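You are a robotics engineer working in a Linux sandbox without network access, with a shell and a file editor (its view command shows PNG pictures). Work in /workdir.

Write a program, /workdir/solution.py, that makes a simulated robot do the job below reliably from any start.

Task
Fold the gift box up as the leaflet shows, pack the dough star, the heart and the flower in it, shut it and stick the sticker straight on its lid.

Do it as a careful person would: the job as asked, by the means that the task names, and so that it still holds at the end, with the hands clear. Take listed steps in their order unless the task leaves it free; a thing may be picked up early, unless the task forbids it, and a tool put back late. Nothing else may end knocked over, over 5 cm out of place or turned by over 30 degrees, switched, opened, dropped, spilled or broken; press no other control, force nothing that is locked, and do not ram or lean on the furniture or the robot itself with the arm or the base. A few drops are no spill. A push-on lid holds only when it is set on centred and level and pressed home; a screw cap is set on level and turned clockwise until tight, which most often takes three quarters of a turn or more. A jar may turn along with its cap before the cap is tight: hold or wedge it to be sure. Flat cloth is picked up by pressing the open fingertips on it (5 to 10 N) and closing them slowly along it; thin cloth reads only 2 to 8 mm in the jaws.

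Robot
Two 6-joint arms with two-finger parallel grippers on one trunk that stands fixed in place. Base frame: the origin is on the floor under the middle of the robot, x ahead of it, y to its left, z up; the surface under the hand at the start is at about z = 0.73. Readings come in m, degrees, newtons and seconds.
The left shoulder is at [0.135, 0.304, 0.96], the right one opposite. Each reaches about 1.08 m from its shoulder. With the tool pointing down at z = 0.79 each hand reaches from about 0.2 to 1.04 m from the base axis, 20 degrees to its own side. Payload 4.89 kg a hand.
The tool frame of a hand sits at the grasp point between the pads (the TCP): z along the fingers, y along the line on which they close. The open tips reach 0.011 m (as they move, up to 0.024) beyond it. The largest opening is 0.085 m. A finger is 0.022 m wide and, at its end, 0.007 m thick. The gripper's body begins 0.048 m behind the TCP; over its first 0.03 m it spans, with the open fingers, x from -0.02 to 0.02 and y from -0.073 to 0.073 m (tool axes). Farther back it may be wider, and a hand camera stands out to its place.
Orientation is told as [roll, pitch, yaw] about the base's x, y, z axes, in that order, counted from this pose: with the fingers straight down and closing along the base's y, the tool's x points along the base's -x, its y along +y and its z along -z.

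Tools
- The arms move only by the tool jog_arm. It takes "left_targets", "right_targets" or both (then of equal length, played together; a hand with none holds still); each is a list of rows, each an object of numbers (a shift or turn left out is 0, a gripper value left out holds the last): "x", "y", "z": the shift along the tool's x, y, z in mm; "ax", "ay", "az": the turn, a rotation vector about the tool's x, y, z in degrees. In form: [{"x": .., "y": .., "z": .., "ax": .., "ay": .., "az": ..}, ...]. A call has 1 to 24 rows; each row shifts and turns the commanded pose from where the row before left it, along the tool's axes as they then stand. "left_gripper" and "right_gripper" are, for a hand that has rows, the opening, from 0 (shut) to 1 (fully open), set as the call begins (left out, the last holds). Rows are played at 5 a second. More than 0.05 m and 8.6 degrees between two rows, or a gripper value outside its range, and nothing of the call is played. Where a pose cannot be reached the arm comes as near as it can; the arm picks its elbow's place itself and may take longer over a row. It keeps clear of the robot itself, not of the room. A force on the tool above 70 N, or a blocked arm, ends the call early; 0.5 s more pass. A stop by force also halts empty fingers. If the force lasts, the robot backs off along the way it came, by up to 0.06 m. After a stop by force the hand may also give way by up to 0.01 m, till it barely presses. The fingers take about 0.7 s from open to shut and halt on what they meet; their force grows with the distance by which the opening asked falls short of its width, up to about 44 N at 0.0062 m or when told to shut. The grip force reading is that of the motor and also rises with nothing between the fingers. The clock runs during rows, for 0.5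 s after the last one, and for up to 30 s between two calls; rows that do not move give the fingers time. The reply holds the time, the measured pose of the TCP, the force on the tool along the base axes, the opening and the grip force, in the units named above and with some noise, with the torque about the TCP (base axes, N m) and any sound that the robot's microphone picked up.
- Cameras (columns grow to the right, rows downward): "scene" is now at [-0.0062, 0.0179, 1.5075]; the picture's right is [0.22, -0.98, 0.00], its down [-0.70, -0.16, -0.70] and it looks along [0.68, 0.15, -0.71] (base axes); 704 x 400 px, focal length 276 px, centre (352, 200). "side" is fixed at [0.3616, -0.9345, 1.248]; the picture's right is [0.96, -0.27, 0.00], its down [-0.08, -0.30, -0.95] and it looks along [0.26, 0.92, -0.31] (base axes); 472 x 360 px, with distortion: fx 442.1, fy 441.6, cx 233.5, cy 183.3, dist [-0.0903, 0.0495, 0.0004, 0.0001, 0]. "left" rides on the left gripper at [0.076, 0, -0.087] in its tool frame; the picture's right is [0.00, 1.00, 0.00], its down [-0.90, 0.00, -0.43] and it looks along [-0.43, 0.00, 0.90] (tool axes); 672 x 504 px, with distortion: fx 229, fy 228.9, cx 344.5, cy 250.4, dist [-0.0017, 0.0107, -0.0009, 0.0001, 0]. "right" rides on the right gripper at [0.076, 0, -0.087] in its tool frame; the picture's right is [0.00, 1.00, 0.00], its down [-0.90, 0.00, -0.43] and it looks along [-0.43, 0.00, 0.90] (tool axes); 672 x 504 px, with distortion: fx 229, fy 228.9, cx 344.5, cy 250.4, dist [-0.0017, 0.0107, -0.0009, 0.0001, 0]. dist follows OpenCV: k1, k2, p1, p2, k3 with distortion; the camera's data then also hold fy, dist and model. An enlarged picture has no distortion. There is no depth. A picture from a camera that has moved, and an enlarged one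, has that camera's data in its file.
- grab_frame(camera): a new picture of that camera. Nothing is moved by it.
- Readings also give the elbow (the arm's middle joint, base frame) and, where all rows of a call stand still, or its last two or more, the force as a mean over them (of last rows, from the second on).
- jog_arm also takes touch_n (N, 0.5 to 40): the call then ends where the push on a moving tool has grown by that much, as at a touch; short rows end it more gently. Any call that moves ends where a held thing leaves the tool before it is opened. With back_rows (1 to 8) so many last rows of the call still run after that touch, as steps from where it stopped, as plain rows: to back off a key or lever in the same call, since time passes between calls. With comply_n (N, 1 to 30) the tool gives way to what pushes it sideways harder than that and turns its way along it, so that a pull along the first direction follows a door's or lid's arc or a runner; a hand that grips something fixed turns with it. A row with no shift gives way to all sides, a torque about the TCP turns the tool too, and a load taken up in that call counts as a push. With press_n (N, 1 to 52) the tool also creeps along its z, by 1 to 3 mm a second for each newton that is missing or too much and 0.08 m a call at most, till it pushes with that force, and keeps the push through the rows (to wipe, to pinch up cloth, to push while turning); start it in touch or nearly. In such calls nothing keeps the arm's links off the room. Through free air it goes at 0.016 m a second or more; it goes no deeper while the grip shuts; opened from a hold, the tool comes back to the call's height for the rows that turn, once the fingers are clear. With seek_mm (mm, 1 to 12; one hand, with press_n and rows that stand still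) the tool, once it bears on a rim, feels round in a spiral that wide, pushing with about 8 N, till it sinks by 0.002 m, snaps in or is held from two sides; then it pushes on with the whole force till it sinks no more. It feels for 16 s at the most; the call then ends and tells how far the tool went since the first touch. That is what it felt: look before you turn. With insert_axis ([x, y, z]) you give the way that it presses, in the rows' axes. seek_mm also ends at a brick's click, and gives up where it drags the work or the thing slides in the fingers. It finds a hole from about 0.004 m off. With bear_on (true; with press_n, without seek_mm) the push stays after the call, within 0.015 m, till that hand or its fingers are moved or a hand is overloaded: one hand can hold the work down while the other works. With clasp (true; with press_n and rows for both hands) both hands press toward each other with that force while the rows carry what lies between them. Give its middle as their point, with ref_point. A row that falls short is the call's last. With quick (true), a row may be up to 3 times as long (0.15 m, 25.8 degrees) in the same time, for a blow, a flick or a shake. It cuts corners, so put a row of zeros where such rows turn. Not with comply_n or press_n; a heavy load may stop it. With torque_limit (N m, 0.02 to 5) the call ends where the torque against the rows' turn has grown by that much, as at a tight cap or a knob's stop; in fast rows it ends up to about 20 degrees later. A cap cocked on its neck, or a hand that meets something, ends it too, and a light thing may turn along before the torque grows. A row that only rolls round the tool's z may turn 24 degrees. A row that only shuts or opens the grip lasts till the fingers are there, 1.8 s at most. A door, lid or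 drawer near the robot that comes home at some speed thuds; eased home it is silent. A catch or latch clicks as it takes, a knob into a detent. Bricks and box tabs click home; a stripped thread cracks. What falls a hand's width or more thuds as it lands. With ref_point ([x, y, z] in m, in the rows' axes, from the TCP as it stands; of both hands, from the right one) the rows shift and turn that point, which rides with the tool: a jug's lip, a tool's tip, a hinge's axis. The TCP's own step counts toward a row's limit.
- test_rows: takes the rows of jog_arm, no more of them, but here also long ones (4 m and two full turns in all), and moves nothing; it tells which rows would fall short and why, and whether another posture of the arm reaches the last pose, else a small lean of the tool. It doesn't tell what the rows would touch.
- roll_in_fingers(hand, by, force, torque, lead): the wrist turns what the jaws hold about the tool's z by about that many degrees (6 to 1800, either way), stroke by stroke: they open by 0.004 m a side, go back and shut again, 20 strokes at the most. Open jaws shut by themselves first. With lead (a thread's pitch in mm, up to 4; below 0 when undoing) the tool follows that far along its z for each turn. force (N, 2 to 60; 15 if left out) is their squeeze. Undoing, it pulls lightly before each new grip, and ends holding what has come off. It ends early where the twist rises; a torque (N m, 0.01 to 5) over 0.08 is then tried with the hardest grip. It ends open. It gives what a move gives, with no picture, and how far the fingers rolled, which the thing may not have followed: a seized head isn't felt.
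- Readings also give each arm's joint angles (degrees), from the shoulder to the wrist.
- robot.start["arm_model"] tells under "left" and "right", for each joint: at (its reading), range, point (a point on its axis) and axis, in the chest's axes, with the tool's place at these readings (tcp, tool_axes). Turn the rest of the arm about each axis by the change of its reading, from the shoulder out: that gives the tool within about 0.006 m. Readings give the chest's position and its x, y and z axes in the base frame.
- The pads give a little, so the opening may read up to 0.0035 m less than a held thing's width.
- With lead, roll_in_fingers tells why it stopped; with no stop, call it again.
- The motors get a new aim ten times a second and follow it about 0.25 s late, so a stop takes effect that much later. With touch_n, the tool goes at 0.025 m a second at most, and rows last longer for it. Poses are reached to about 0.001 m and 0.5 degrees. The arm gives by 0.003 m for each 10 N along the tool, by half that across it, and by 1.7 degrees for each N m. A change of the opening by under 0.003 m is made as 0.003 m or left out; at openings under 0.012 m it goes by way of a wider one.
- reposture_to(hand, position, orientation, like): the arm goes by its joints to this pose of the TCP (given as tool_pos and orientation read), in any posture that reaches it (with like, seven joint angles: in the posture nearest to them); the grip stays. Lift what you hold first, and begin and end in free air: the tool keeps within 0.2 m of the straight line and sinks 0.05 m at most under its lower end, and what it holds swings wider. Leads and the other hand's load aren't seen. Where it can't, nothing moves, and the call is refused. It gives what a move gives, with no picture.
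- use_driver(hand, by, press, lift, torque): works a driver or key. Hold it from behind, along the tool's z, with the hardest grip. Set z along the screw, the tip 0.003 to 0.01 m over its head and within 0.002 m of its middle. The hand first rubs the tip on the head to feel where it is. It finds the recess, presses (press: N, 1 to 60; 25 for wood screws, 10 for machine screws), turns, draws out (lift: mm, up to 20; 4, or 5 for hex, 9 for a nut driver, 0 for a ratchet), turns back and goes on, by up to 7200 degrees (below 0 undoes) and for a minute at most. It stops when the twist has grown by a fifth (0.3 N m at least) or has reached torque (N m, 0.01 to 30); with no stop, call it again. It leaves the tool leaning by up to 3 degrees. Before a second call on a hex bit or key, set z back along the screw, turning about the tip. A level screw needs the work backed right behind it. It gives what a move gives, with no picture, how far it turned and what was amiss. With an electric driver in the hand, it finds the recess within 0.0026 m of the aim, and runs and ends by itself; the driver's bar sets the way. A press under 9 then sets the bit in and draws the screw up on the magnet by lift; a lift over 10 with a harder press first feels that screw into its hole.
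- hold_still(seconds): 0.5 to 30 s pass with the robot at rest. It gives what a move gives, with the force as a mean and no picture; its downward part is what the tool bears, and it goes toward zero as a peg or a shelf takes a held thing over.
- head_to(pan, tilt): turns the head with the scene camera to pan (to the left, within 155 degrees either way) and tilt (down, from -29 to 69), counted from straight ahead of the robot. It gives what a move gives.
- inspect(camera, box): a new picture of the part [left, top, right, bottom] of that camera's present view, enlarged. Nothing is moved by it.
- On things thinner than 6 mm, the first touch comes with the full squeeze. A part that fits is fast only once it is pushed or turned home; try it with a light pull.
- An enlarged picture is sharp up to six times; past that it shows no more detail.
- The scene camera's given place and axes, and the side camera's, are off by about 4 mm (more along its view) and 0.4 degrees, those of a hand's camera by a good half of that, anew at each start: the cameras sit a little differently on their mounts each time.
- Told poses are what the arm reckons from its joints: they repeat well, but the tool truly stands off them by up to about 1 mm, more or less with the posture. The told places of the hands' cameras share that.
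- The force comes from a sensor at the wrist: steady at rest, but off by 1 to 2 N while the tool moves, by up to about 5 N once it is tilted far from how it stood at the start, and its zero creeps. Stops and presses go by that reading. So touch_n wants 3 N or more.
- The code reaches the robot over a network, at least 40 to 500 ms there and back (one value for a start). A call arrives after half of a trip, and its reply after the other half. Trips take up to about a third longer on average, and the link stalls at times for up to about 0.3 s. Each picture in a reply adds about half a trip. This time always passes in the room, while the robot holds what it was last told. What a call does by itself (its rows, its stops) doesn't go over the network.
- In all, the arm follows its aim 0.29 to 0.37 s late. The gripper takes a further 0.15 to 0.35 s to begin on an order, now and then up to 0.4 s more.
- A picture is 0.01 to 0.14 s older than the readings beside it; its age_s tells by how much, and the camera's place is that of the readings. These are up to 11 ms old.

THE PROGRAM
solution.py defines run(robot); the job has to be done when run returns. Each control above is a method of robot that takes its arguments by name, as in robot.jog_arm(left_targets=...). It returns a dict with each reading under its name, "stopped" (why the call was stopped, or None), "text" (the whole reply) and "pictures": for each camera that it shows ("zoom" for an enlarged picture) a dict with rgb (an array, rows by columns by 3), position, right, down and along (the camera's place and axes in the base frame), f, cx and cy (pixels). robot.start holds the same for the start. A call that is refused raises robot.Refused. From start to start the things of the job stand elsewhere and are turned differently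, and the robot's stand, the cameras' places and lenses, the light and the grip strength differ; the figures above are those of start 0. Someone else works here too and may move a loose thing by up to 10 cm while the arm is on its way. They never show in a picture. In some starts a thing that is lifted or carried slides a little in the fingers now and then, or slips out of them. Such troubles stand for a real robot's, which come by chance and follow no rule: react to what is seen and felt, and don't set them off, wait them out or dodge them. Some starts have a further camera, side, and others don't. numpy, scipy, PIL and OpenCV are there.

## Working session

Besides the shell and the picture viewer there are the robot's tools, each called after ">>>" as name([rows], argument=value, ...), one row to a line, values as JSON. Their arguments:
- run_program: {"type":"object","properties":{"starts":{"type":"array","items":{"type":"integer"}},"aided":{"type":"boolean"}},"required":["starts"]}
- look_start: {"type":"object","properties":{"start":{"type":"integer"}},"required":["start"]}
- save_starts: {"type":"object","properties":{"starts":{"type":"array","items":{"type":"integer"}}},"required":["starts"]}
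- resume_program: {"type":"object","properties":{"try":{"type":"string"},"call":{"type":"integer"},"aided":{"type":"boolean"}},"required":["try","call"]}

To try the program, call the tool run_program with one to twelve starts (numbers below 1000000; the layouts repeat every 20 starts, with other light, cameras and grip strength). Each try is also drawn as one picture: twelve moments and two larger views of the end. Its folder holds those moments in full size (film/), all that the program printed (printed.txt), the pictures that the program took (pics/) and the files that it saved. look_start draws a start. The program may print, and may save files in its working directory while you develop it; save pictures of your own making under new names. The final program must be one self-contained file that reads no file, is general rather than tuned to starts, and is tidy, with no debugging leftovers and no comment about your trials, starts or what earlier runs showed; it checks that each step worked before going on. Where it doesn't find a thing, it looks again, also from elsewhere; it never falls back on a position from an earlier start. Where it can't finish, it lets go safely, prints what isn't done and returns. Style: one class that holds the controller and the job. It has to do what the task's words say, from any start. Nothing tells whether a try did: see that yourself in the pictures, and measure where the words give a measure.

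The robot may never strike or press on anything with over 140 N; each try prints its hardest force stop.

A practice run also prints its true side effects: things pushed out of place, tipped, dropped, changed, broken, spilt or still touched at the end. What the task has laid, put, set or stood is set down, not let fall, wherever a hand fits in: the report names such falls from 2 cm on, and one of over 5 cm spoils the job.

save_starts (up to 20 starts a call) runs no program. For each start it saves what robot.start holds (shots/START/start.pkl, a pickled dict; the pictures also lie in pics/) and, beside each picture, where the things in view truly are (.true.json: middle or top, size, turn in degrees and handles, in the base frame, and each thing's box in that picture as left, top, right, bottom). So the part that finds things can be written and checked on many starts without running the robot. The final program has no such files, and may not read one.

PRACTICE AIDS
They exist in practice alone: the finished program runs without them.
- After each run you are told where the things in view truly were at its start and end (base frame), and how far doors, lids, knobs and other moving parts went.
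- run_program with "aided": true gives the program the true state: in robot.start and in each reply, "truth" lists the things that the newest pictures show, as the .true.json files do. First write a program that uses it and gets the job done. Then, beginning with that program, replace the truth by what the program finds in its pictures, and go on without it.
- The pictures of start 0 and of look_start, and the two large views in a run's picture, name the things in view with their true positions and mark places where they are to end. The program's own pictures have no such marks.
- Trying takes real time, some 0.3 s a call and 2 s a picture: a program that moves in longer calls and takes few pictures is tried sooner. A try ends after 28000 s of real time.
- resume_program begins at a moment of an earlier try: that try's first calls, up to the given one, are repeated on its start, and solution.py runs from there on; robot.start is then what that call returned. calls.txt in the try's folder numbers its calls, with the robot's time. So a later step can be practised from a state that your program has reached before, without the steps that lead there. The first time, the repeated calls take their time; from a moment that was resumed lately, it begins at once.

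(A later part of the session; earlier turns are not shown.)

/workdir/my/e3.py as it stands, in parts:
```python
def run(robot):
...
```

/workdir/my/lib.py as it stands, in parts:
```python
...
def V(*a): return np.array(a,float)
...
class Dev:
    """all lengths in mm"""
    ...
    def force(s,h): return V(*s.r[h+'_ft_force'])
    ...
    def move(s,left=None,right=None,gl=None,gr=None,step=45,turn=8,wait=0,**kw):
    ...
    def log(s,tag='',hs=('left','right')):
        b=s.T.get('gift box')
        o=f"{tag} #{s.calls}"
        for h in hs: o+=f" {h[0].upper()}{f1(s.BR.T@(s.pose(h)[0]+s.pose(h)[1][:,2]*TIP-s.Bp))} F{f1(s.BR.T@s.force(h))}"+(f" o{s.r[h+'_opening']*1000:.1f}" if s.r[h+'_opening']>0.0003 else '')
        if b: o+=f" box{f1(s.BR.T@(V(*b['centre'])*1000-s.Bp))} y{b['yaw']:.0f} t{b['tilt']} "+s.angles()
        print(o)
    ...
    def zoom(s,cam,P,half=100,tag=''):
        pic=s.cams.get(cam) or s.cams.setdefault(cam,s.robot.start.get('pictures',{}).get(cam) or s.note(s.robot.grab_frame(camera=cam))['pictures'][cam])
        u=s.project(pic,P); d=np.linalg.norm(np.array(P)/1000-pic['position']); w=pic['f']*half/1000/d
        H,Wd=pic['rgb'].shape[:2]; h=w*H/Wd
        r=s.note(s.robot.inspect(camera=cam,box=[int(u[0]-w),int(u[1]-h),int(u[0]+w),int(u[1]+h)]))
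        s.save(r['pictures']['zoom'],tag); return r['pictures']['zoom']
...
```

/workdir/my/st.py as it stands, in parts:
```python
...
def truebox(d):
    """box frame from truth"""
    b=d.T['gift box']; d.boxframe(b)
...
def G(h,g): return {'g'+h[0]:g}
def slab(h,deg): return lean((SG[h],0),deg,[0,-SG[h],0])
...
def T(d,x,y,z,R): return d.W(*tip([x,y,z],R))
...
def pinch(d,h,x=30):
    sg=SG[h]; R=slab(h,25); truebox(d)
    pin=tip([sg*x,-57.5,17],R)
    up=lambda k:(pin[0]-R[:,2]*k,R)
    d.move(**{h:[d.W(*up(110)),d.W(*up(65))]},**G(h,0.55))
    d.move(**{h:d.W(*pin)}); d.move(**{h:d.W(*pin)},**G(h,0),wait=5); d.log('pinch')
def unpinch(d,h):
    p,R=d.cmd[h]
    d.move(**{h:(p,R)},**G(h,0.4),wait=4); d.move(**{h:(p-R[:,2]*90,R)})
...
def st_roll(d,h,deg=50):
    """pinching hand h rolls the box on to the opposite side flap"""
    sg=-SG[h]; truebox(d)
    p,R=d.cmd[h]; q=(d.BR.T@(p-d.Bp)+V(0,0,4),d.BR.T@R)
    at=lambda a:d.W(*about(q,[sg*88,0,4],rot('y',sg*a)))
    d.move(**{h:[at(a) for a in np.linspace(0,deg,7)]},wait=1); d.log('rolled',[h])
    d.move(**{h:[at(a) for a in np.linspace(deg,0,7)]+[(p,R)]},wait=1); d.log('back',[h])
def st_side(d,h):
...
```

```bash
cd /workdir; ls; cat my/lib.py
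```

```text
my
pics
runs
shots
solution.py
start0
import numpy as np, cv2, pickle
from scipy.spatial.transform import Rotation as Rot
R0=np.diag([-1.,1,-1])
np.set_printoptions(precision=1,suppress=True,linewidth=200)
def rot(ax,deg):
    v={'x':[1,0,0],'y':[0,1,0],'z':[0,0,1]}[ax] if isinstance(ax,str) else ax
    v=np.array(v,float); return Rot.from_rotvec(v/np.linalg.norm(v)*np.radians(deg)).as_matrix()
def V(*a): return np.array(a,float)
def print(*a):
    open('log.txt','a').write(' '.join(map(str,a))+'\n')
def f1(v): return '('+','.join(f'{x:.1f}' for x in v)+')'
class Dev:
    """all lengths in mm"""
    def __init__(s,robot):
        s.robot=robot; s.r=robot.start; s.cmd={}; s.T={}; s.cams={}; s.n=0; s.calls=-1
        s.note(s.r)
        for h in ('left','right'): s.cmd[h]=s.pose(h)
    def note(s,r):
        s.calls+=1
        if 'left_tool_pos' in r: s.r=r
        t=r.get('truth')
        if t:
            if isinstance(t,dict): t=t.get('things',t)
            s.fresh=set()
            for e in t: s.T[e['name']]=e; s.fresh.add(e['name'])
        return r
    def pose(s,h):
        return V(*s.r[h+'_tool_pos'])*1000, Rot.from_euler('xyz',s.r[h+'_orientation'],degrees=True).as_matrix()@R0
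    def force(s,h): return V(*s.r[h+'_ft_force'])
    def boxframe(s,b=None):
        b=b or s.T['gift box']; s.Bp=V(*b['centre'])*1000; s.Bp[2]=730; s.BR=rot('z',b['yaw'])
    def W(s,p,R): return s.Bp+s.BR@V(*p), s.BR@R
    def inbox(s,h): return s.BR.T@(s.pose(h)[0]-s.Bp)
    def move(s,left=None,right=None,gl=None,gr=None,step=45,turn=8,wait=0,**kw):
        paths={h:([p] if isinstance(p,tuple) else p) for h,p in (('left',left),('right',right)) if p is not None}
        K=max(len(p) for p in paths.values())
        rows={h:[] for h in paths}; cur={h:s.cmd[h] for h in paths}
        for k in range(K):
            n=1; seg={}
            for h,pa in paths.items():
                p2,R2=pa[min(k,len(pa)-1)]; p,R=cur[h]
                rv=Rot.from_matrix(R.T@R2).as_rotvec(); seg[h]=(p2-p,rv,R)
                n=max(n,int(np.ceil(np.linalg.norm(p2-p)/step-1e-6)),int(np.ceil(np.degrees(np.linalg.norm(rv))/turn-1e-6)))
                cur[h]=(p2,R2)
            for h,(d,rv,R) in seg.items():
                for i in range(n):
                    t=R.T@d/n; a=np.degrees(rv)/n
                    rows[h].append(dict(zip(('x','y','z','ax','ay','az'),map(float,[*t,*a]))))
                    R=R@Rot.from_rotvec(rv/n).as_matrix()
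        for h in rows: rows[h]+=[dict(x=0.)]*wait
        N=len(next(iter(rows.values())))
        for i in range(0,N,24):
            a={h+'_targets':rows[h][i:i+24] for h in rows}
            if i==0:
                if gl is not None: a['left_gripper']=gl
                if gr is not None: a['right_gripper']=gr
            r=s.note(s.robot.jog_arm(**a,**kw))
            if r['stopped']:
                print('  STOP',r['stopped'][:70].replace('stopped in ','').replace('the force on the tool changed by as much','touch')[:60])
                for h in paths: s.cmd[h]=s.pose(h)
                return r
        for h in paths: s.cmd[h]=cur[h] if 'short' not in r['text'] else s.pose(h)
        for l in r['text'].split('\n'):
            if ':' not in l or 'sound' in l or 'click' in l or 'short' in l or 'heard' in l: print('  TXT',l)
        return r
    def sync(s,h): s.cmd[h]=s.pose(h)
    def hold(s,t=0.5): return s.note(s.robot.hold_still(seconds=t))
    def angles(s):
        ab=lambda n:''.join(w[0] if w not in('lid','top','tuck','wing') else w[0].upper() for w in n.split()[2:])
        return ' '.join(f"{ab(n)}={e['now']:.0f}" for n,e in sorted(s.T.items()) if 'now' in e and n in s.fresh and n.startswith('gift') and abs(e['now'])>2.5)
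    def log(s,tag='',hs=('left','right')):
        b=s.T.get('gift box')
        o=f"{tag} #{s.calls}"
        for h in hs: o+=f" {h[0].upper()}{f1(s.BR.T@(s.pose(h)[0]+s.pose(h)[1][:,2]*TIP-s.Bp))} F{f1(s.BR.T@s.force(h))}"+(f" o{s.r[h+'_opening']*1000:.1f}" if s.r[h+'_opening']>0.0003 else '')
        if b: o+=f" box{f1(s.BR.T@(V(*b['centre'])*1000-s.Bp))} y{b['yaw']:.0f} t{b['tilt']} "+s.angles()
        print(o)
    def project(s,pic,P):
        d=(np.array(P,float)/1000-pic['position']); z=d@pic['along']
        return V(pic['cx']+pic['f']*(d@pic['right'])/z, pic['cy']+pic['f']*(d@pic['down'])/z)
    def zoom(s,cam,P,half=100,tag=''):
        pic=s.cams.get(cam) or s.cams.setdefault(cam,s.robot.start.get('pictures',{}).get(cam) or s.note(s.robot.grab_frame(camera=cam))['pictures'][cam])
        u=s.project(pic,P); d=np.linalg.norm(np.array(P)/1000-pic['position']); w=pic['f']*half/1000/d
        H,Wd=pic['rgb'].shape[:2]; h=w*H/Wd
        r=s.note(s.robot.inspect(camera=cam,box=[int(u[0]-w),int(u[1]-h),int(u[0]+w),int(u[1]+h)]))
        s.save(r['pictures']['zoom'],tag); return r['pictures']['zoom']
    def grab(s,cam,tag=''):
        r=s.note(s.robot.grab_frame(camera=cam)); s.save(r['pictures'][cam],tag); return r['pictures'][cam]
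    def save(s,pic,tag):
        s.n+=1; pickle.dump((pic,dict(s.T),{k:v for k,v in s.r.items() if k!='pictures'}),open(f'p{s.n:03d}_{tag}.pkl','wb'))
def tool(z,y):
    z=V(*z); z/=np.linalg.norm(z); y=V(*y); y=y-z*(y@z); y/=np.linalg.norm(y)
    return np.column_stack([np.cross(y,z),y,z])
TIP=24.0
def tip(p,R):
    return V(*p)-R[:,2]*TIP,R
def bear(d,h,n=25,rows=8):
    p,R=d.cmd[h]
    r=d.note(d.robot.jog_arm(**{h+'_targets':[dict(x=0.)]*rows},press_n=n,bear_on=True,insert_axis=[float(v) for v in R.T@V(0,0,-1)]))
    print('  bear',r['stopped'],[l for l in r['text'].split('\n') if not l.startswith(('left','right','t:','chest','head'))])
    d.sync(h)
```

```bash
cd /workdir; cat my/st.py; cat my/e3.py; cat my/b; cat my/l; tail -20 runs/028_start3/calls.txt
```

```text
def cs(a): return np.cos(np.radians(a)),np.sin(np.radians(a))
DOWN=V(0,0,-1)
def truebox(d):
    """box frame from truth"""
    b=d.T['gift box']; d.boxframe(b)
def lean(dirv,deg,y):
    """tool whose hand leans by deg toward dirv (box frame)"""
    c,s=cs(deg); v=V(*dirv,0); v/=np.linalg.norm(v)
    return tool(-(c*V(0,0,1)+s*v),y)
SG=dict(left=-1,right=1); OTHER=dict(left='right',right='left')
def G(h,g): return {'g'+h[0]:g}
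def slab(h,deg): return lean((SG[h],0),deg,[0,-SG[h],0])
def blade(d2,deg): return lean(d2,deg,[-1,0,0])
def about(pose,c,Q):
    c=V(*c); return c+Q@(pose[0]-c),Q@pose[1]
def fbox(d,h): return d.BR.T@d.force(h)
def rise(d,h,dz):
    d.sync(h); p,R=d.cmd[h]; d.move(**{h:(p+V(0,0,dz),R)},wait=1); d.sync(h)
def T(d,x,y,z,R): return d.W(*tip([x,y,z],R))
def st_drag(d,tx,ty):
    P=lambda h,z:T(d,SG[h]*150,0,z,blade((SG[h],0),10))
    d.move(left=[P('left',150),P('left',20)],right=[P('right',150),P('right',20)],gl=0,gr=0)
    d.move(left=P('left',0),right=P('right',0),step=7,wait=1); d.log('press')
    d.boxframe(dict(centre=[tx/1000,ty/1000,0],yaw=-90))
    d.move(left=P('left',0),right=P('right',0),step=12,turn=4); d.log('drag')
    d.move(left=P('left',60),right=P('right',60)); d.log('up')
    truebox(d)
def leans(sx,sy,y):
    """hand leaning sx degrees toward +x and sy toward +y"""
    return tool(-V(np.tan(np.radians(sx)),np.tan(np.radians(sy)),1),y)
def st_break(d):
    RL=slab('left',30); X=25
    P=lambda y,z,t:T(d,X,y,z,leans(15,-t,[-1,0,0]))
    RH=leans(-22,15,[0,1,0])
    d.move(left=[T(d,-15,78,60,RH),T(d,-15,78,30,RH),T(d,-15,78,10,RH)],right=[P(-150,80,40),P(-140,-5,40),P(-114,-20,40)])
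    bear(d,'left',30); d.log('hold')
    def at(a):
        c,s=cs(a); t=max(15,40-a*0.5); ct,st=cs(t)
        e=V(56.5-168*c,168*s)                     # the card's edge
        e=e+13*V(st,-ct)+11*V(-ct,-st)
        return P(e[0],e[1],t)
    d.move(right=[at(a) for a in (0,5,10,17,25)],step=15); d.log('25')
    d.move(right=[at(a) for a in (35,45,55,64)]); d.log('64')
    d.move(right=[at(a) for a in (50,40,30,20)]+[P(-150,40,30)]); d.log('rel')
    rise(d,'left',30)
    d.move(left=[T(d,-22,60,110,RL),T(d,-22,15,60,RL)]); d.log('over')
    d.move(left=[T(d,-22,18,35,RL),T(d,-22,15,20,RL),T(d,-22,15,10,RL)],step=10)
    bear(d,'left',30); d.log('hold')
def st_front(d):
    truebox(d)
    X=24; y0=-56.5
    P=lambda y,z,t:T(d,X,y,z,leans(25,-t,[-1,0,0]))
    d.move(right=[P(-140,-10,35),P(-116,-20,35)]); d.log('under')
    d.move(right=[P(-107,-8,35),P(-102,5,35),P(-98,20,30)],step=8); d.log('lift')
    def at(a):
        c,s=cs(a)
        if a<=90: return P(y0-(55*c+1.5*s)-11,max(1,55*s-11),0)
        return P(y0-(45*c+1.5*s)-11,1.5+45*s-1.5*c+3,0)
    d.move(right=[P(-92,28,20),P(-86,34,10),at(85)]); d.log('85')
    truebox(d)
    d.move(right=[at(a) for a in np.linspace(90,144,8)],wait=2); d.log('142')
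    d.hold(5)
    d.move(right=[at(a) for a in np.linspace(130,70,5)]+[P(-100,120,0)]); d.log('rel')
def st_back(d,top=150,secs=8):
    rise(d,'left',30); truebox(d)
    RH=slab('left',30)
    def at(a,x=54,r=183,t=45):
        c,s=cs(a); off=11*s+(36*c if c>0 else -7*cs(t)[1]*c)+1.5
        return T(d,x,56.5+r*c+off*s,1.5+r*s-off*c,blade((1,0),t))
    RR=blade((1,0),45)
    d.move(left=[T(d,-130,-15,40,RH),T(d,-130,-15,40,RH),T(d,-130,-15,12,RH)],gl=0.4,
           right=[T(d,150,0,160,RR),T(d,160,240,130,RR),T(d,110,240,45,RR)])
    bear(d,'left',22); d.log('hold')
    d.move(right=[at(17,90),at(17)]); d.log('under',['right'])
    d.move(right=[at(a) for a in range(30,121,10)]); d.log('b120',['right'])
    def low(a,r=40):
        c,s=cs(a); return T(d,5,56.5+r*c+1.5*s+11,1.5+r*s-1.5*c,blade((1,0),0))
    d.move(right=[at(122,45,140,35),at(125,30,100,22),at(128,15,65,10),low(132)],step=25); d.log('b132',['right'])
    for k in range(8):
        a=140 if k==0 else top
        p,R=low(a); F=max(0,fbox(d,'right')[2])
        d.move(right=(p-V(0,0,0.3*F),R),wait=2); d.log(f'b{a}',['right'])
        if k and d.pose('right')[0][2]<p[2]+0.7: break
    d.zoom('scene',d.Bp+V(0,0,30),250,'back'); d.hold(secs); d.log('held',['right'])
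    d.move(right=[low(a) for a in (140,130)]+[at(125,15,65,10),at(120,15,100,10),at(110,15,150,10),at(100,15,190,10),at(85,15,190,10),at(70,15,190,10),at(70,15,250,10)]); d.log('rel',[])
def pinch(d,h,x=30):
    sg=SG[h]; R=slab(h,25); truebox(d)
    pin=tip([sg*x,-57.5,17],R)
    up=lambda k:(pin[0]-R[:,2]*k,R)
    d.move(**{h:[d.W(*up(110)),d.W(*up(65))]},**G(h,0.55))
    d.move(**{h:d.W(*pin)}); d.move(**{h:d.W(*pin)},**G(h,0),wait=5); d.log('pinch')
def unpinch(d,h):
    p,R=d.cmd[h]
    d.move(**{h:(p,R)},**G(h,0.4),wait=4); d.move(**{h:(p-R[:,2]*90,R)})
def st_ears(d,h):
    sg=SG[h]; truebox(d)
    for sy in (-1,1):
        def at(f,r=33):
            c,s=cs(f); k=np.clip((f-30)/100,0,1)
            R=leans(sg*(45-15*k),-sy*(18*k),[-1,0,0])
            off=1.5+11*abs(c)+9*abs(s)
            return T(d,sg*(85+r*c+off*s),sy*(57-r*s+off*c),15,R)
        def up(f,k):
            p,R=at(f); return p-R[:,2]*k,R
        f0=-20 if sy<0 else -35
        d.move(**{h:[up(f0,130),up(f0,40),at(f0)]+[at(f) for f in (-10,10,30,50,70,90,110,130,145,160,170)]},**G(h,0),wait=10); d.log('170',[h])
        d.move(**{h:[at(f) for f in (150,130,110,90,70)]+[up(70,130)]}); d.log('rel',[h])
def st_roll(d,h,deg=50):
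    """pinching hand h rolls the box on to the opposite side flap"""
    sg=-SG[h]; truebox(d)
    p,R=d.cmd[h]; q=(d.BR.T@(p-d.Bp)+V(0,0,4),d.BR.T@R)
    at=lambda a:d.W(*about(q,[sg*88,0,4],rot('y',sg*a)))
    d.move(**{h:[at(a) for a in np.linspace(0,deg,7)]},wait=1); d.log('rolled',[h])
    d.move(**{h:[at(a) for a in np.linspace(deg,0,7)]+[(p,R)]},wait=1); d.log('back',[h])
def st_side(d,h):
    sg=SG[h]; truebox(d)
    P=lambda u,z,t:T(d,sg*u,0,z,blade((sg,0),t))
    def at(a):
        c,s=cs(a); t=max(0,40-(a-12)*0.5); ct,st=cs(t)
        e=V(88+115.5*c,1.5+115.5*s)+24*V(-st,-ct)+14*V(ct,-st)
        return P(e[0],max(e[1],7),t)
    d.move(**{h:[P(240,100,35),P(225,10,35),at(12)]},**G(h,0)); d.log('under',[h])
    d.move(**{h:[at(a) for a in (20,30,40,50,60,70,80)]}); d.log('80',[h])
    g=48
    def A(u,z): return P(u+7+g/2,z-2.5,0)      # outer back corner of the inner finger
    d.move(**{h:[P(145,86,0)]}); d.log('back',[h])
    d.move(**{h:[A(120,86)]},**G(h,g/85),wait=3); d.log('open',[h])
    d.move(**{h:[A(108,90),A(95,93)]}); d.log('90',[h])
    def roll(b):
        c,s=cs(b); r=37+b/15; return A(88-r*s+1.5*c,56.5+r*c+1.5*s)
    for b in (30,60,90):
        d.move(**{h:[roll(b-15),roll(b)]}); d.log(f'b{b}',[h])
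    d.zoom('scene',d.Bp+V(0,0,30),200,'side')
    for z in (45,32,20):
        d.move(**{h:A(43,z)},step=8); d.log(f'z{z}',[h])
    d.zoom('scene',d.Bp+V(0,0,30),200,'side')
    for g,u in ((33,77),(22,81),(0,84.5)):
        d.move(**{h:P(u,20,0)}); d.move(**{h:P(u,20,0)},**G(h,(g+2)/85 if g else 0),wait=4); d.log(f'g{g}',[h])
    d.zoom('scene',d.Bp+V(0,0,30),200,'side')
    d.move(**{h:P(u,20,0)},**G(h,0.4),wait=4); d.log('open',[h])
    d.move(**{h:[P(u,100,0),P(200,160,10)]}); d.log('away',[h])
    d.zoom('scene',d.Bp+V(0,0,30),200,'side')
def run(robot):
    d=Dev(robot); truebox(d); h='left'
    p,R=d.cmd[h]
    for k in (12,15,18,21,24):
        r=d.move(left=(p-V(0,0,k),R),wait=2); d.log(f'down{k}',[h])
        if d.force(h)[2]>48: break
    d.move(left=(p-V(0,0,4),R))
    d.move(left=(p-V(0,0,4),R),gl=0.4,wait=4); d.log('open',[h])
    d.move(left=[(p+V(0,0,100),R),(p+V(0,120,130),R)]); d.log('away',[h])
    d.zoom('scene',d.Bp+V(0,0,30),200,'side')
#!/bin/bash
cd /workdir; cat my/lib.py my/st.py my/e3.py > solution.py
#!/bin/bash
cat $(ls -d /workdir/runs/* | tail -1)/log.txt
75 170.3 s jog_arm
76 171.6 s jog_arm
77 172.8 s jog_arm
78 173.0 s inspect
79 174.1 s jog_arm
80 176.3 s jog_arm
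81 177.4 s jog_arm
82 179.6 s jog_arm
83 180.6 s jog_arm
84 183.1 s jog_arm
85 184.5 s jog_arm
86 186.0 s jog_arm
87 187.4 s jog_arm
88 188.8 s jog_arm
89 190.3 s jog_arm
90 191.4 s jog_arm
91 193.8 s jog_arm
92 195.8 s jog_arm
93 196.0 s grab_frame
94 196.3 s inspect
```

```bash
cd /workdir; cat runs/028_start3/log.txt; ls runs/028_start3 runs/028_start3/pics; cat runs/027_start3/log.txt | tail -30; cat runs/026_start3/log.txt; cat my/show.py
```

```text
down12 #1 L(-84.7,0.3,18.8) F(-3.4,-5.2,24.1) o9.3 box(0.0,0.0,2.0) y-86 t0 bw=83 fw=90 lfe=90 liw=110 low=90 lwT=70 rbe=90 rfe=96
down15 #2 L(-84.7,0.4,18.7) F(-4.6,-7.2,30.9) o9.3 box(0.0,0.0,2.0) y-86 t0 bw=83 fw=90 lfe=90 liw=110 low=90 lwT=70 rbe=90 rfe=96
down18 #3 L(-84.6,0.6,18.3) F(-5.6,-6.5,36.3) o9.3 box(0.0,0.0,2.0) y-86 t0 bw=83 fw=90 lfe=90 liw=108 low=90 lwT=72 rbe=90 rfe=96
down21 #4 L(-84.8,1.0,15.4) F(-5.9,-6.2,37.5) o9.3 box(0.0,0.0,2.0) y-86 t0 bw=83 fw=90 lfe=90 liw=104 low=90 lwT=76 rbe=90 rfe=96
  TXT heard: click, click
down24 #5 L(-84.9,1.4,13.0) F(-5.7,-5.2,37.8) o9.3 box(0.0,0.0,2.0) y-86 t0 bw=83 fw=90 lfe=90 liw=101 low=90 lwT=80 rbe=90 rfe=96
open #7 L(-85.6,-0.1,15.9) F(0.4,-0.6,0.0) o34.6 box(0.0,0.0,2.0) y-86 t0 bw=88 fw=90 lfe=90 liw=100 low=90 lwT=79 rbe=90 rfe=96
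away #8 L(-205.6,8.6,150.6) F(0.5,-0.9,0.2) o34.6 box(-1.0,0.1,2.0) y-86 t0 bw=88 fw=90 lfe=90 liw=100 lwT=79 rbe=90 rfe=96
runs/028_start3:
calls.txt
film
film.png
log.txt
p001_side.pkl
pics
printed.txt
solution.py

runs/028_start3/pics:
124_scene.json
124_scene.png
125_zoom.json
125_zoom.png
down3 #1 L(-85.1,0.2,18.8) F(-1.2,-0.1,4.6) o9.3 box(0.0,0.0,2.0) y-86 t0 fw=90 lbe=90 lfe=90 liw=110 low=90 lwT=70 rbe=90 rfe=96
down6 #2 L(-85.1,0.2,18.8) F(-2.0,-2.1,12.1) o9.3 box(0.0,0.0,2.0) y-86 t0 fw=90 lbe=90 lfe=90 liw=110 low=90 lwT=70 rbe=90 rfe=96
down9 #3 L(-85.1,0.3,18.8) F(-2.5,-3.1,16.6) o9.3 box(0.0,0.0,2.0) y-86 t0 fw=90 lbe=90 lfe=90 liw=110 low=90 lwT=70 rbe=90 rfe=96
down12 #4 L(-85.0,0.4,18.8) F(-3.5,-5.0,24.2) o9.3 box(0.0,0.0,2.0) y-86 t0 fw=90 lbe=90 lfe=90 liw=110 low=90 lwT=70 rbe=90 rfe=96
[]
open #6 L(-85.0,0.3,19.0) F(1.0,-0.4,0.7) o34.6 box(-1.0,0.1,2.0) y-86 t0 fw=90 lbe=89 lfe=89 liw=96 low=88 lwT=64 rbe=90 rfe=96
away #7 L(-205.6,9.0,150.7) F(0.2,-0.6,0.0) o33.9 box(-1.0,0.1,2.0) y-86 t0 bw=82 fw=90 lfe=89 liw=65 lwT=41 rbe=90 rfe=96
  STOP row 2 (left hand): the held thing left the tool; the comman
pinch #5 L(-29.6,-57.8,17.3) F(1.1,0.4,0.9) o2.9 R(199.5,-49.5,199.7) F(0.4,0.3,0.2) box(-0.1,-1.0,2.0) y-86 t0 bw=87 fw=90 lbe=-14
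170 #7 R(55.2,-37.9,14.8) F(1.1,2.2,-0.1) box(0.0,0.0,2.0) y-86 t0 bw=84 fw=90 rbe=-14 rfe=167
rel #8 R(190.3,-18.6,115.1) F(1.2,0.9,0.1) box(0.0,0.0,2.0) y-86 t0 bw=84 fw=90 lbe=-14 rfe=96
170 #10 R(55.3,36.8,15.2) F(1.9,-1.0,0.6) box(-0.9,1.1,2.0) y-86 t0 bw=79 fw=90 rbe=158 rfe=96
rel #11 R(190.2,16.9,114.9) F(1.0,0.1,0.4) box(0.1,1.0,2.0) y-86 t0 bw=79 fw=90 lbe=-14 rfe=96
pinch #17 L(-219.5,-50.8,200.1) F(0.2,0.4,0.6) o33.9 R(29.8,-58.9,16.2) F(1.3,0.7,0.4) o2.9 box(-0.1,-2.0,2.0) y-86 t0 bw=79 fw=90 rbe=90 rfe=96
170 #19 L(-54.7,-37.6,15.2) F(1.1,1.8,0.9) box(0.0,0.0,2.0) y-86 t0 bw=79 fw=90 lbe=-14 lfe=166 rbe=90 rfe=96
rel #20 L(-190.4,-17.7,115.1) F(0.5,0.4,0.2) box(0.0,0.0,2.0) y-86 t0 bw=79 fw=90 lfe=94 rbe=90 rfe=96
170 #22 L(-54.5,37.5,15.5) F(-0.7,-1.4,0.8) box(0.0,0.0,2.0) y-86 t0 bw=79 fw=90 lbe=162 lfe=94 rbe=90 rfe=96
rel #23 L(-190.5,18.4,115.9) F(1.5,0.3,0.3) box(0.0,0.0,2.0) y-86 t0 bw=79 fw=90 lfe=94 rbe=90 rfe=96
rolled #25 R(-25.5,-56.4,105.4) F(0.9,-0.2,0.5) o2.9 box(-33.1,0.3,73.0) y-86 t50 bw=79 fw=90 lbe=91 lfe=93 rbe=90 rfe=96
back #26 R(29.6,-56.9,16.2) F(0.7,0.3,0.6) o2.9 box(-1.0,0.1,2.0) y-86 t0 bw=79 fw=90 lbe=91 lfe=93 rbe=90 rfe=96
under #27 L(-195.7,-0.3,7.5) F(0.6,0.6,1.3) box(0.0,0.0,2.0) y-86 t0 bw=79 fw=90 lfe=93 low=20 rbe=90 rfe=96
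80 #28 L(-119.7,-0.3,90.8) F(-1.2,-0.2,-0.4) box(1.0,-0.1,2.0) y-86 t0 fw=90 lbe=91 lfe=93 liw=6 low=73 lwT=7 rbe=90 rfe=96
back #29 L(-144.6,0.4,86.8) F(-0.0,-0.3,0.1) box(1.0,-0.1,2.0) y-86 t0 fw=90 lbe=91 lfe=93 liw=5 low=63 lwT=5 rbe=90 rfe=96
open #30 L(-150.8,0.5,84.0) F(-0.1,-0.4,0.1) o48.3 box(1.0,-0.1,2.0) y-86 t0 fw=90 lbe=91 lfe=93 liw=5 low=72 lwT=6 rbe=90 rfe=96
90 #31 L(-126.2,-0.2,90.6) F(-0.6,0.3,0.0) o48.3 box(1.0,-0.1,2.0) y-86 t0 fw=90 lbe=91 lfe=93 liw=4 low=86 lwT=5 rbe=90 rfe=96
b30 #32 L(-101.3,0.0,88.5) F(-2.9,-0.5,0.5) o48.3 box(1.0,-0.1,2.0) y-86 t0 fw=90 lbe=91 lfe=93 liw=13 low=91 lwT=16 rbe=90 rfe=96
b60 #33 L(-84.3,-0.3,76.4) F(-2.6,-0.1,1.7) o48.6 box(1.0,-0.1,2.0) y-86 t0 fw=90 lbe=92 lfe=93 liw=13 low=91 lwT=39 rbe=90 rfe=96
b90 #34 L(-75.5,-0.4,56.9) F(-0.5,0.2,3.1) o49.3 box(1.0,-0.1,2.0) y-86 t0 fw=90 lbe=95 lfe=93 liw=16 low=90 lwT=70 rbe=90 rfe=96
z45 #37 L(-73.2,-0.6,44.1) F(-0.0,-0.7,4.2) o49.9 box(1.0,-0.1,2.0) y-86 t0 fw=90 lbe=97 lfe=93 liw=33 low=90 lwT=76 rbe=90 rfe=96
z32 #38 L(-73.4,-0.3,31.5) F(1.0,-0.7,4.9) o50.9 box(1.0,-0.1,2.0) y-86 t0 bw=81 fw=90 lbe=95 lfe=93 liw=57 low=90 lwT=74 rfe=96
z20 #39 L(-73.4,-0.6,18.5) F(0.8,-0.1,2.4) o49.6 box(1.0,-0.1,2.0) y-86 t0 bw=82 fw=90 lbe=89 lfe=93 liw=69 low=88 lwT=75 rfe=96
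g33 #42 L(-76.7,-0.4,20.3) F(1.7,-0.1,0.4) o35.2 box(0.0,0.0,2.0) y-86 t0 bw=82 fw=90 lbe=89 lfe=93 liw=76 low=88 lwT=73 rfe=96
g22 #44 L(-80.5,-0.3,20.4) F(2.6,-0.3,0.4) o24.3 box(0.0,0.0,2.0) y-86 t0 bw=82 fw=90 lbe=89 lfe=92 liw=88 low=89 lwT=72 rfe=96
g0 #46 L(-84.6,-0.1,19.9) F(-1.6,1.1,0.5) o9.3 box(1.0,-0.1,2.0) y-86 t0 fw=90 lbe=90 lfe=90 liw=110 low=90 lwT=70 rbe=90 rfe=96
open #48 L(-84.2,-0.2,20.3) F(0.8,-0.6,0.8) o34.6 box(0.0,0.0,2.0) y-86 t0 fw=90 lbe=89 lfe=89 liw=94 low=88 lwT=64 rbe=90 rfe=96
away #49 L(-199.8,-0.0,159.7) F(0.5,0.2,-0.2) o33.9 box(0.0,0.0,2.0) y-86 t0 bw=82 fw=90 lfe=89 liw=60 rbe=90 rfe=96
import pickle,glob,numpy as np,cv2,sys,os
# show.py run pattern cols scale
run=sorted(glob.glob('runs/*'))[-1] if sys.argv[1]=='l' else glob.glob(f'runs/{int(sys.argv[1]):03d}_*')[0]
pat=sys.argv[2] if len(sys.argv)>2 else '*'
cols=int(sys.argv[3]) if len(sys.argv)>3 else 3
W=int(sys.argv[4]) if len(sys.argv)>4 else 420
fs=sorted(glob.glob(f'{run}/p[0-9]*.pkl'))
if ':' in pat:
    a,b=pat.split(':'); fs=fs[int(a or 0):int(b or 999)]
elif pat!='*': fs=[f for f in fs if any(p in os.path.basename(f) for p in pat.split(','))]
ims=[]
for f in fs:
    im=pickle.load(open(f,'rb'))[0]['rgb'][:,:,::-1]
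    im=np.clip(255*(im/255.)**0.8,0,255).astype('u1')
    k=min(W/im.shape[1],W*0.76/im.shape[0]); im=cv2.resize(im,None,fx=k,fy=k,interpolation=cv2.INTER_AREA if k<1 else cv2.INTER_CUBIC)
    o=np.zeros((int(W*0.76)+1,W+1,3),'u1'); o[:im.shape[0],:im.shape[1]]=im
    cv2.putText(o,os.path.basename(f)[1:-4],(3,14),0,0.5,(0,255,255),1); ims.append(o)
while len(ims)%cols: ims.append(ims[0]*0)
cv2.imwrite('my/a.png',np.vstack([np.hstack(ims[i:i+cols]) for i in range(0,len(ims),cols)]))
print(run,len(fs))
```

View /workdir/start0/pics/000_scene.png

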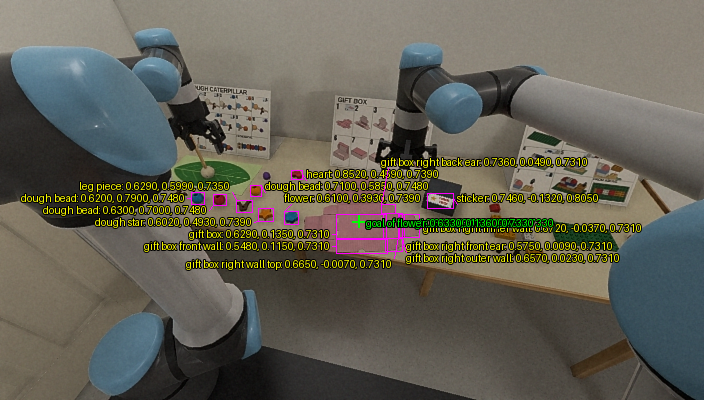

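```bash
cd /workdir; python3 - <<'E'
s=open('my/st.py').read()
a=s.index("    d.zoom('scene',d.Bp+V(0,0,30),200,'side')\n    d.move(**{h:P(u,20,0)},**G(h,0.4),wait=4)")
s=s[:a]+'''    n=0
    for k in (14,20,24,28):
        r=d.move(**{h:P(u,20-k,0)},wait=2); d.log(f'down{k}',[h]); n+=r['text'].count('click')
        if n>=2 or d.force(h)[2]>48: break
    d.move(**{h:P(u,14,0)})
    d.move(**{h:P(u,14,0)},**G(h,0.4),wait=4); d.log('open',[h])
    d.move(**{h:[P(u,100,0),P(200,160,10)]}); d.log('away',[h])
    d.zoom('scene',d.Bp+V(0,0,30),200,'side')
'''
s=s.replace("    d.zoom('scene',d.Bp+V(0,0,30),200,'side')\n    for z in","    for z in").replace("    d.zoom('scene',d.Bp+V(0,0,30),200,'side')\n    for g,u","    for g,u")
open('my/st.py','w').write(s)
open('my/e3.py','w').write('''def run(robot):
    d=Dev(robot); truebox(d)
    unpinch(d,'right'); d.move(right=T(d,220,-50,200,slab('right',25)))
    pinch(d,'left'); st_roll(d,'left'); st_side(d,'right')
''')
E
my/b
```

```text
(no output)
```

>>> resume_program(try="028_start3", call=92, aided=true)

```text
start 3: the program ran to its end; ended at 252 s after 31 calls; force stops 0; side effects: home box front is still touched; picture: runs/029_start3/film.png
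truly, at the start (base frame, m): gift box middle [0.649, 0.024, 0.731], turned -80.0 degrees; dough star middle [0.665, 0.351, 0.739], turned -47.0 degrees; gift box inside top [0.653, 0.024, 0.733], turned -80.0 degrees; heart middle [0.76, 0.276, 0.739], turned -90.0 degrees; flower middle [0.918, 0.359, 0.739], turned -170.0 degrees; sticker middle [0.847, -0.273, 0.805], turned -109.0 degrees; gift box right front ear middle [0.585, -0.098, 0.731], turned to -0.0 degrees (shut 90.0, open 0.0); gift box front wall middle [0.566, 0.01, 0.731], turned to 0.0 degrees (shut 90.0, open 0.0); gift box right outer wall middle [0.668, -0.091, 0.731], turned to -0.0 degrees (shut 90.0, open 0.0); gift box right wall top middle [0.673, -0.121, 0.731], turned to 0.0 degrees (shut 90.0, open 0.0); gift box right inner wall middle [0.678, -0.151, 0.731], turned to 0.0 degrees (shut 90.0, open 0.0); leg piece middle [0.629, 0.499, 0.735], turned 25.0 degrees; gift box right back ear middle [0.748, -0.071, 0.731], turned to 0.0 degrees (shut 90.0, open 0.0); dough bead middle [0.71, 0.485, 0.748], turned 90.0 degrees; gift box left front ear middle [0.549, 0.118, 0.731], turned to -0.0 degrees (shut 90.0, open 0.0); gift box back wall middle [0.732, 0.038, 0.731], turned to -0.0 degrees (shut 90.0, open 0.0)
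truly, at the end (base frame, m): gift box middle [0.6, 0.003, 0.732], turned -86.0 degrees; dough star middle [0.665, 0.351, 0.739], turned -47.0 degrees; gift box inside top [0.604, 0.004, 0.733], turned -86.0 degrees; heart middle [0.76, 0.276, 0.739], turned -90.0 degrees; flower middle [0.918, 0.359, 0.739], turned -170.0 degrees; sticker middle [0.847, -0.273, 0.805], turned -109.0 degrees; gift box front wall middle [0.543, 0.0, 0.759], turned to 90.0 degrees (shut 90.0, open 0.0); gift box left front ear middle [0.562, 0.086, 0.758], turned to 89.5 degrees (shut 90.0, open 0.0); gift box left inner wall middle [0.594, 0.085, 0.761], turned to 100.1 degrees (shut 90.0, open 0.0); gift box left wall top middle [0.594, 0.088, 0.787], turned to 79.0 degrees (shut 90.0, open 0.0); gift box left outer wall middle [0.594, 0.092, 0.759], turned to 89.6 degrees (shut 90.0, open 0.0); gift box left back ear middle [0.626, 0.09, 0.758], turned to 89.5 degrees (shut 90.0, open 0.0); gift box back wall middle [0.656, 0.007, 0.759], turned to 89.2 degrees (shut 90.0, open 0.0); gift box right front ear middle [0.574, -0.084, 0.758], turned to 89.5 degrees (shut 90.0, open 0.0); gift box right inner wall middle [0.605, -0.078, 0.761], turned to 98.2 degrees (shut 90.0, open 0.0); gift box right wall top middle [0.605, -0.082, 0.787], turned to 81.0 degrees (shut 90.0, open 0.0)
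truly, parts that move: gift box right front ear turns from 90 (shut) to 0 (open) degrees: -0 at the start, -0 to 95.8 on the way, 89.5 at the end; gift box front wall turns from 90 (shut) to 0 (open) degrees: 0 at the start, 0 to 90.3 on the way, 90 at the end; gift box right outer wall turns from 90 (shut) to 0 (open) degrees: -0 at the start, -0 to 90.5 on the way, 89.6 at the end; gift box right wall top turns from 90 (shut) to 0 (open) degrees: 0 at the start, -0.1 to 99.4 on the way, 81 at the end; gift box right inner wall turns from 90 (shut) to 0 (open) degrees: 0 at the start, 0 to 110.1 on the way, 98.2 at the end; gift box right back ear turns from 90 (shut) to 0 (open) degrees: 0 at the start, 0 to 90.2 on the way, 89.5 at the end; gift box left front ear turns from 90 (shut) to 0 (open) degrees: -0 at the start, -0 to 89.8 on the way, 89.5 at the end; gift box back wall turns from 90 (shut) to 0 (open) degrees: -0 at the start, -0 to 89.2 on the way, 89.2 at the end
```

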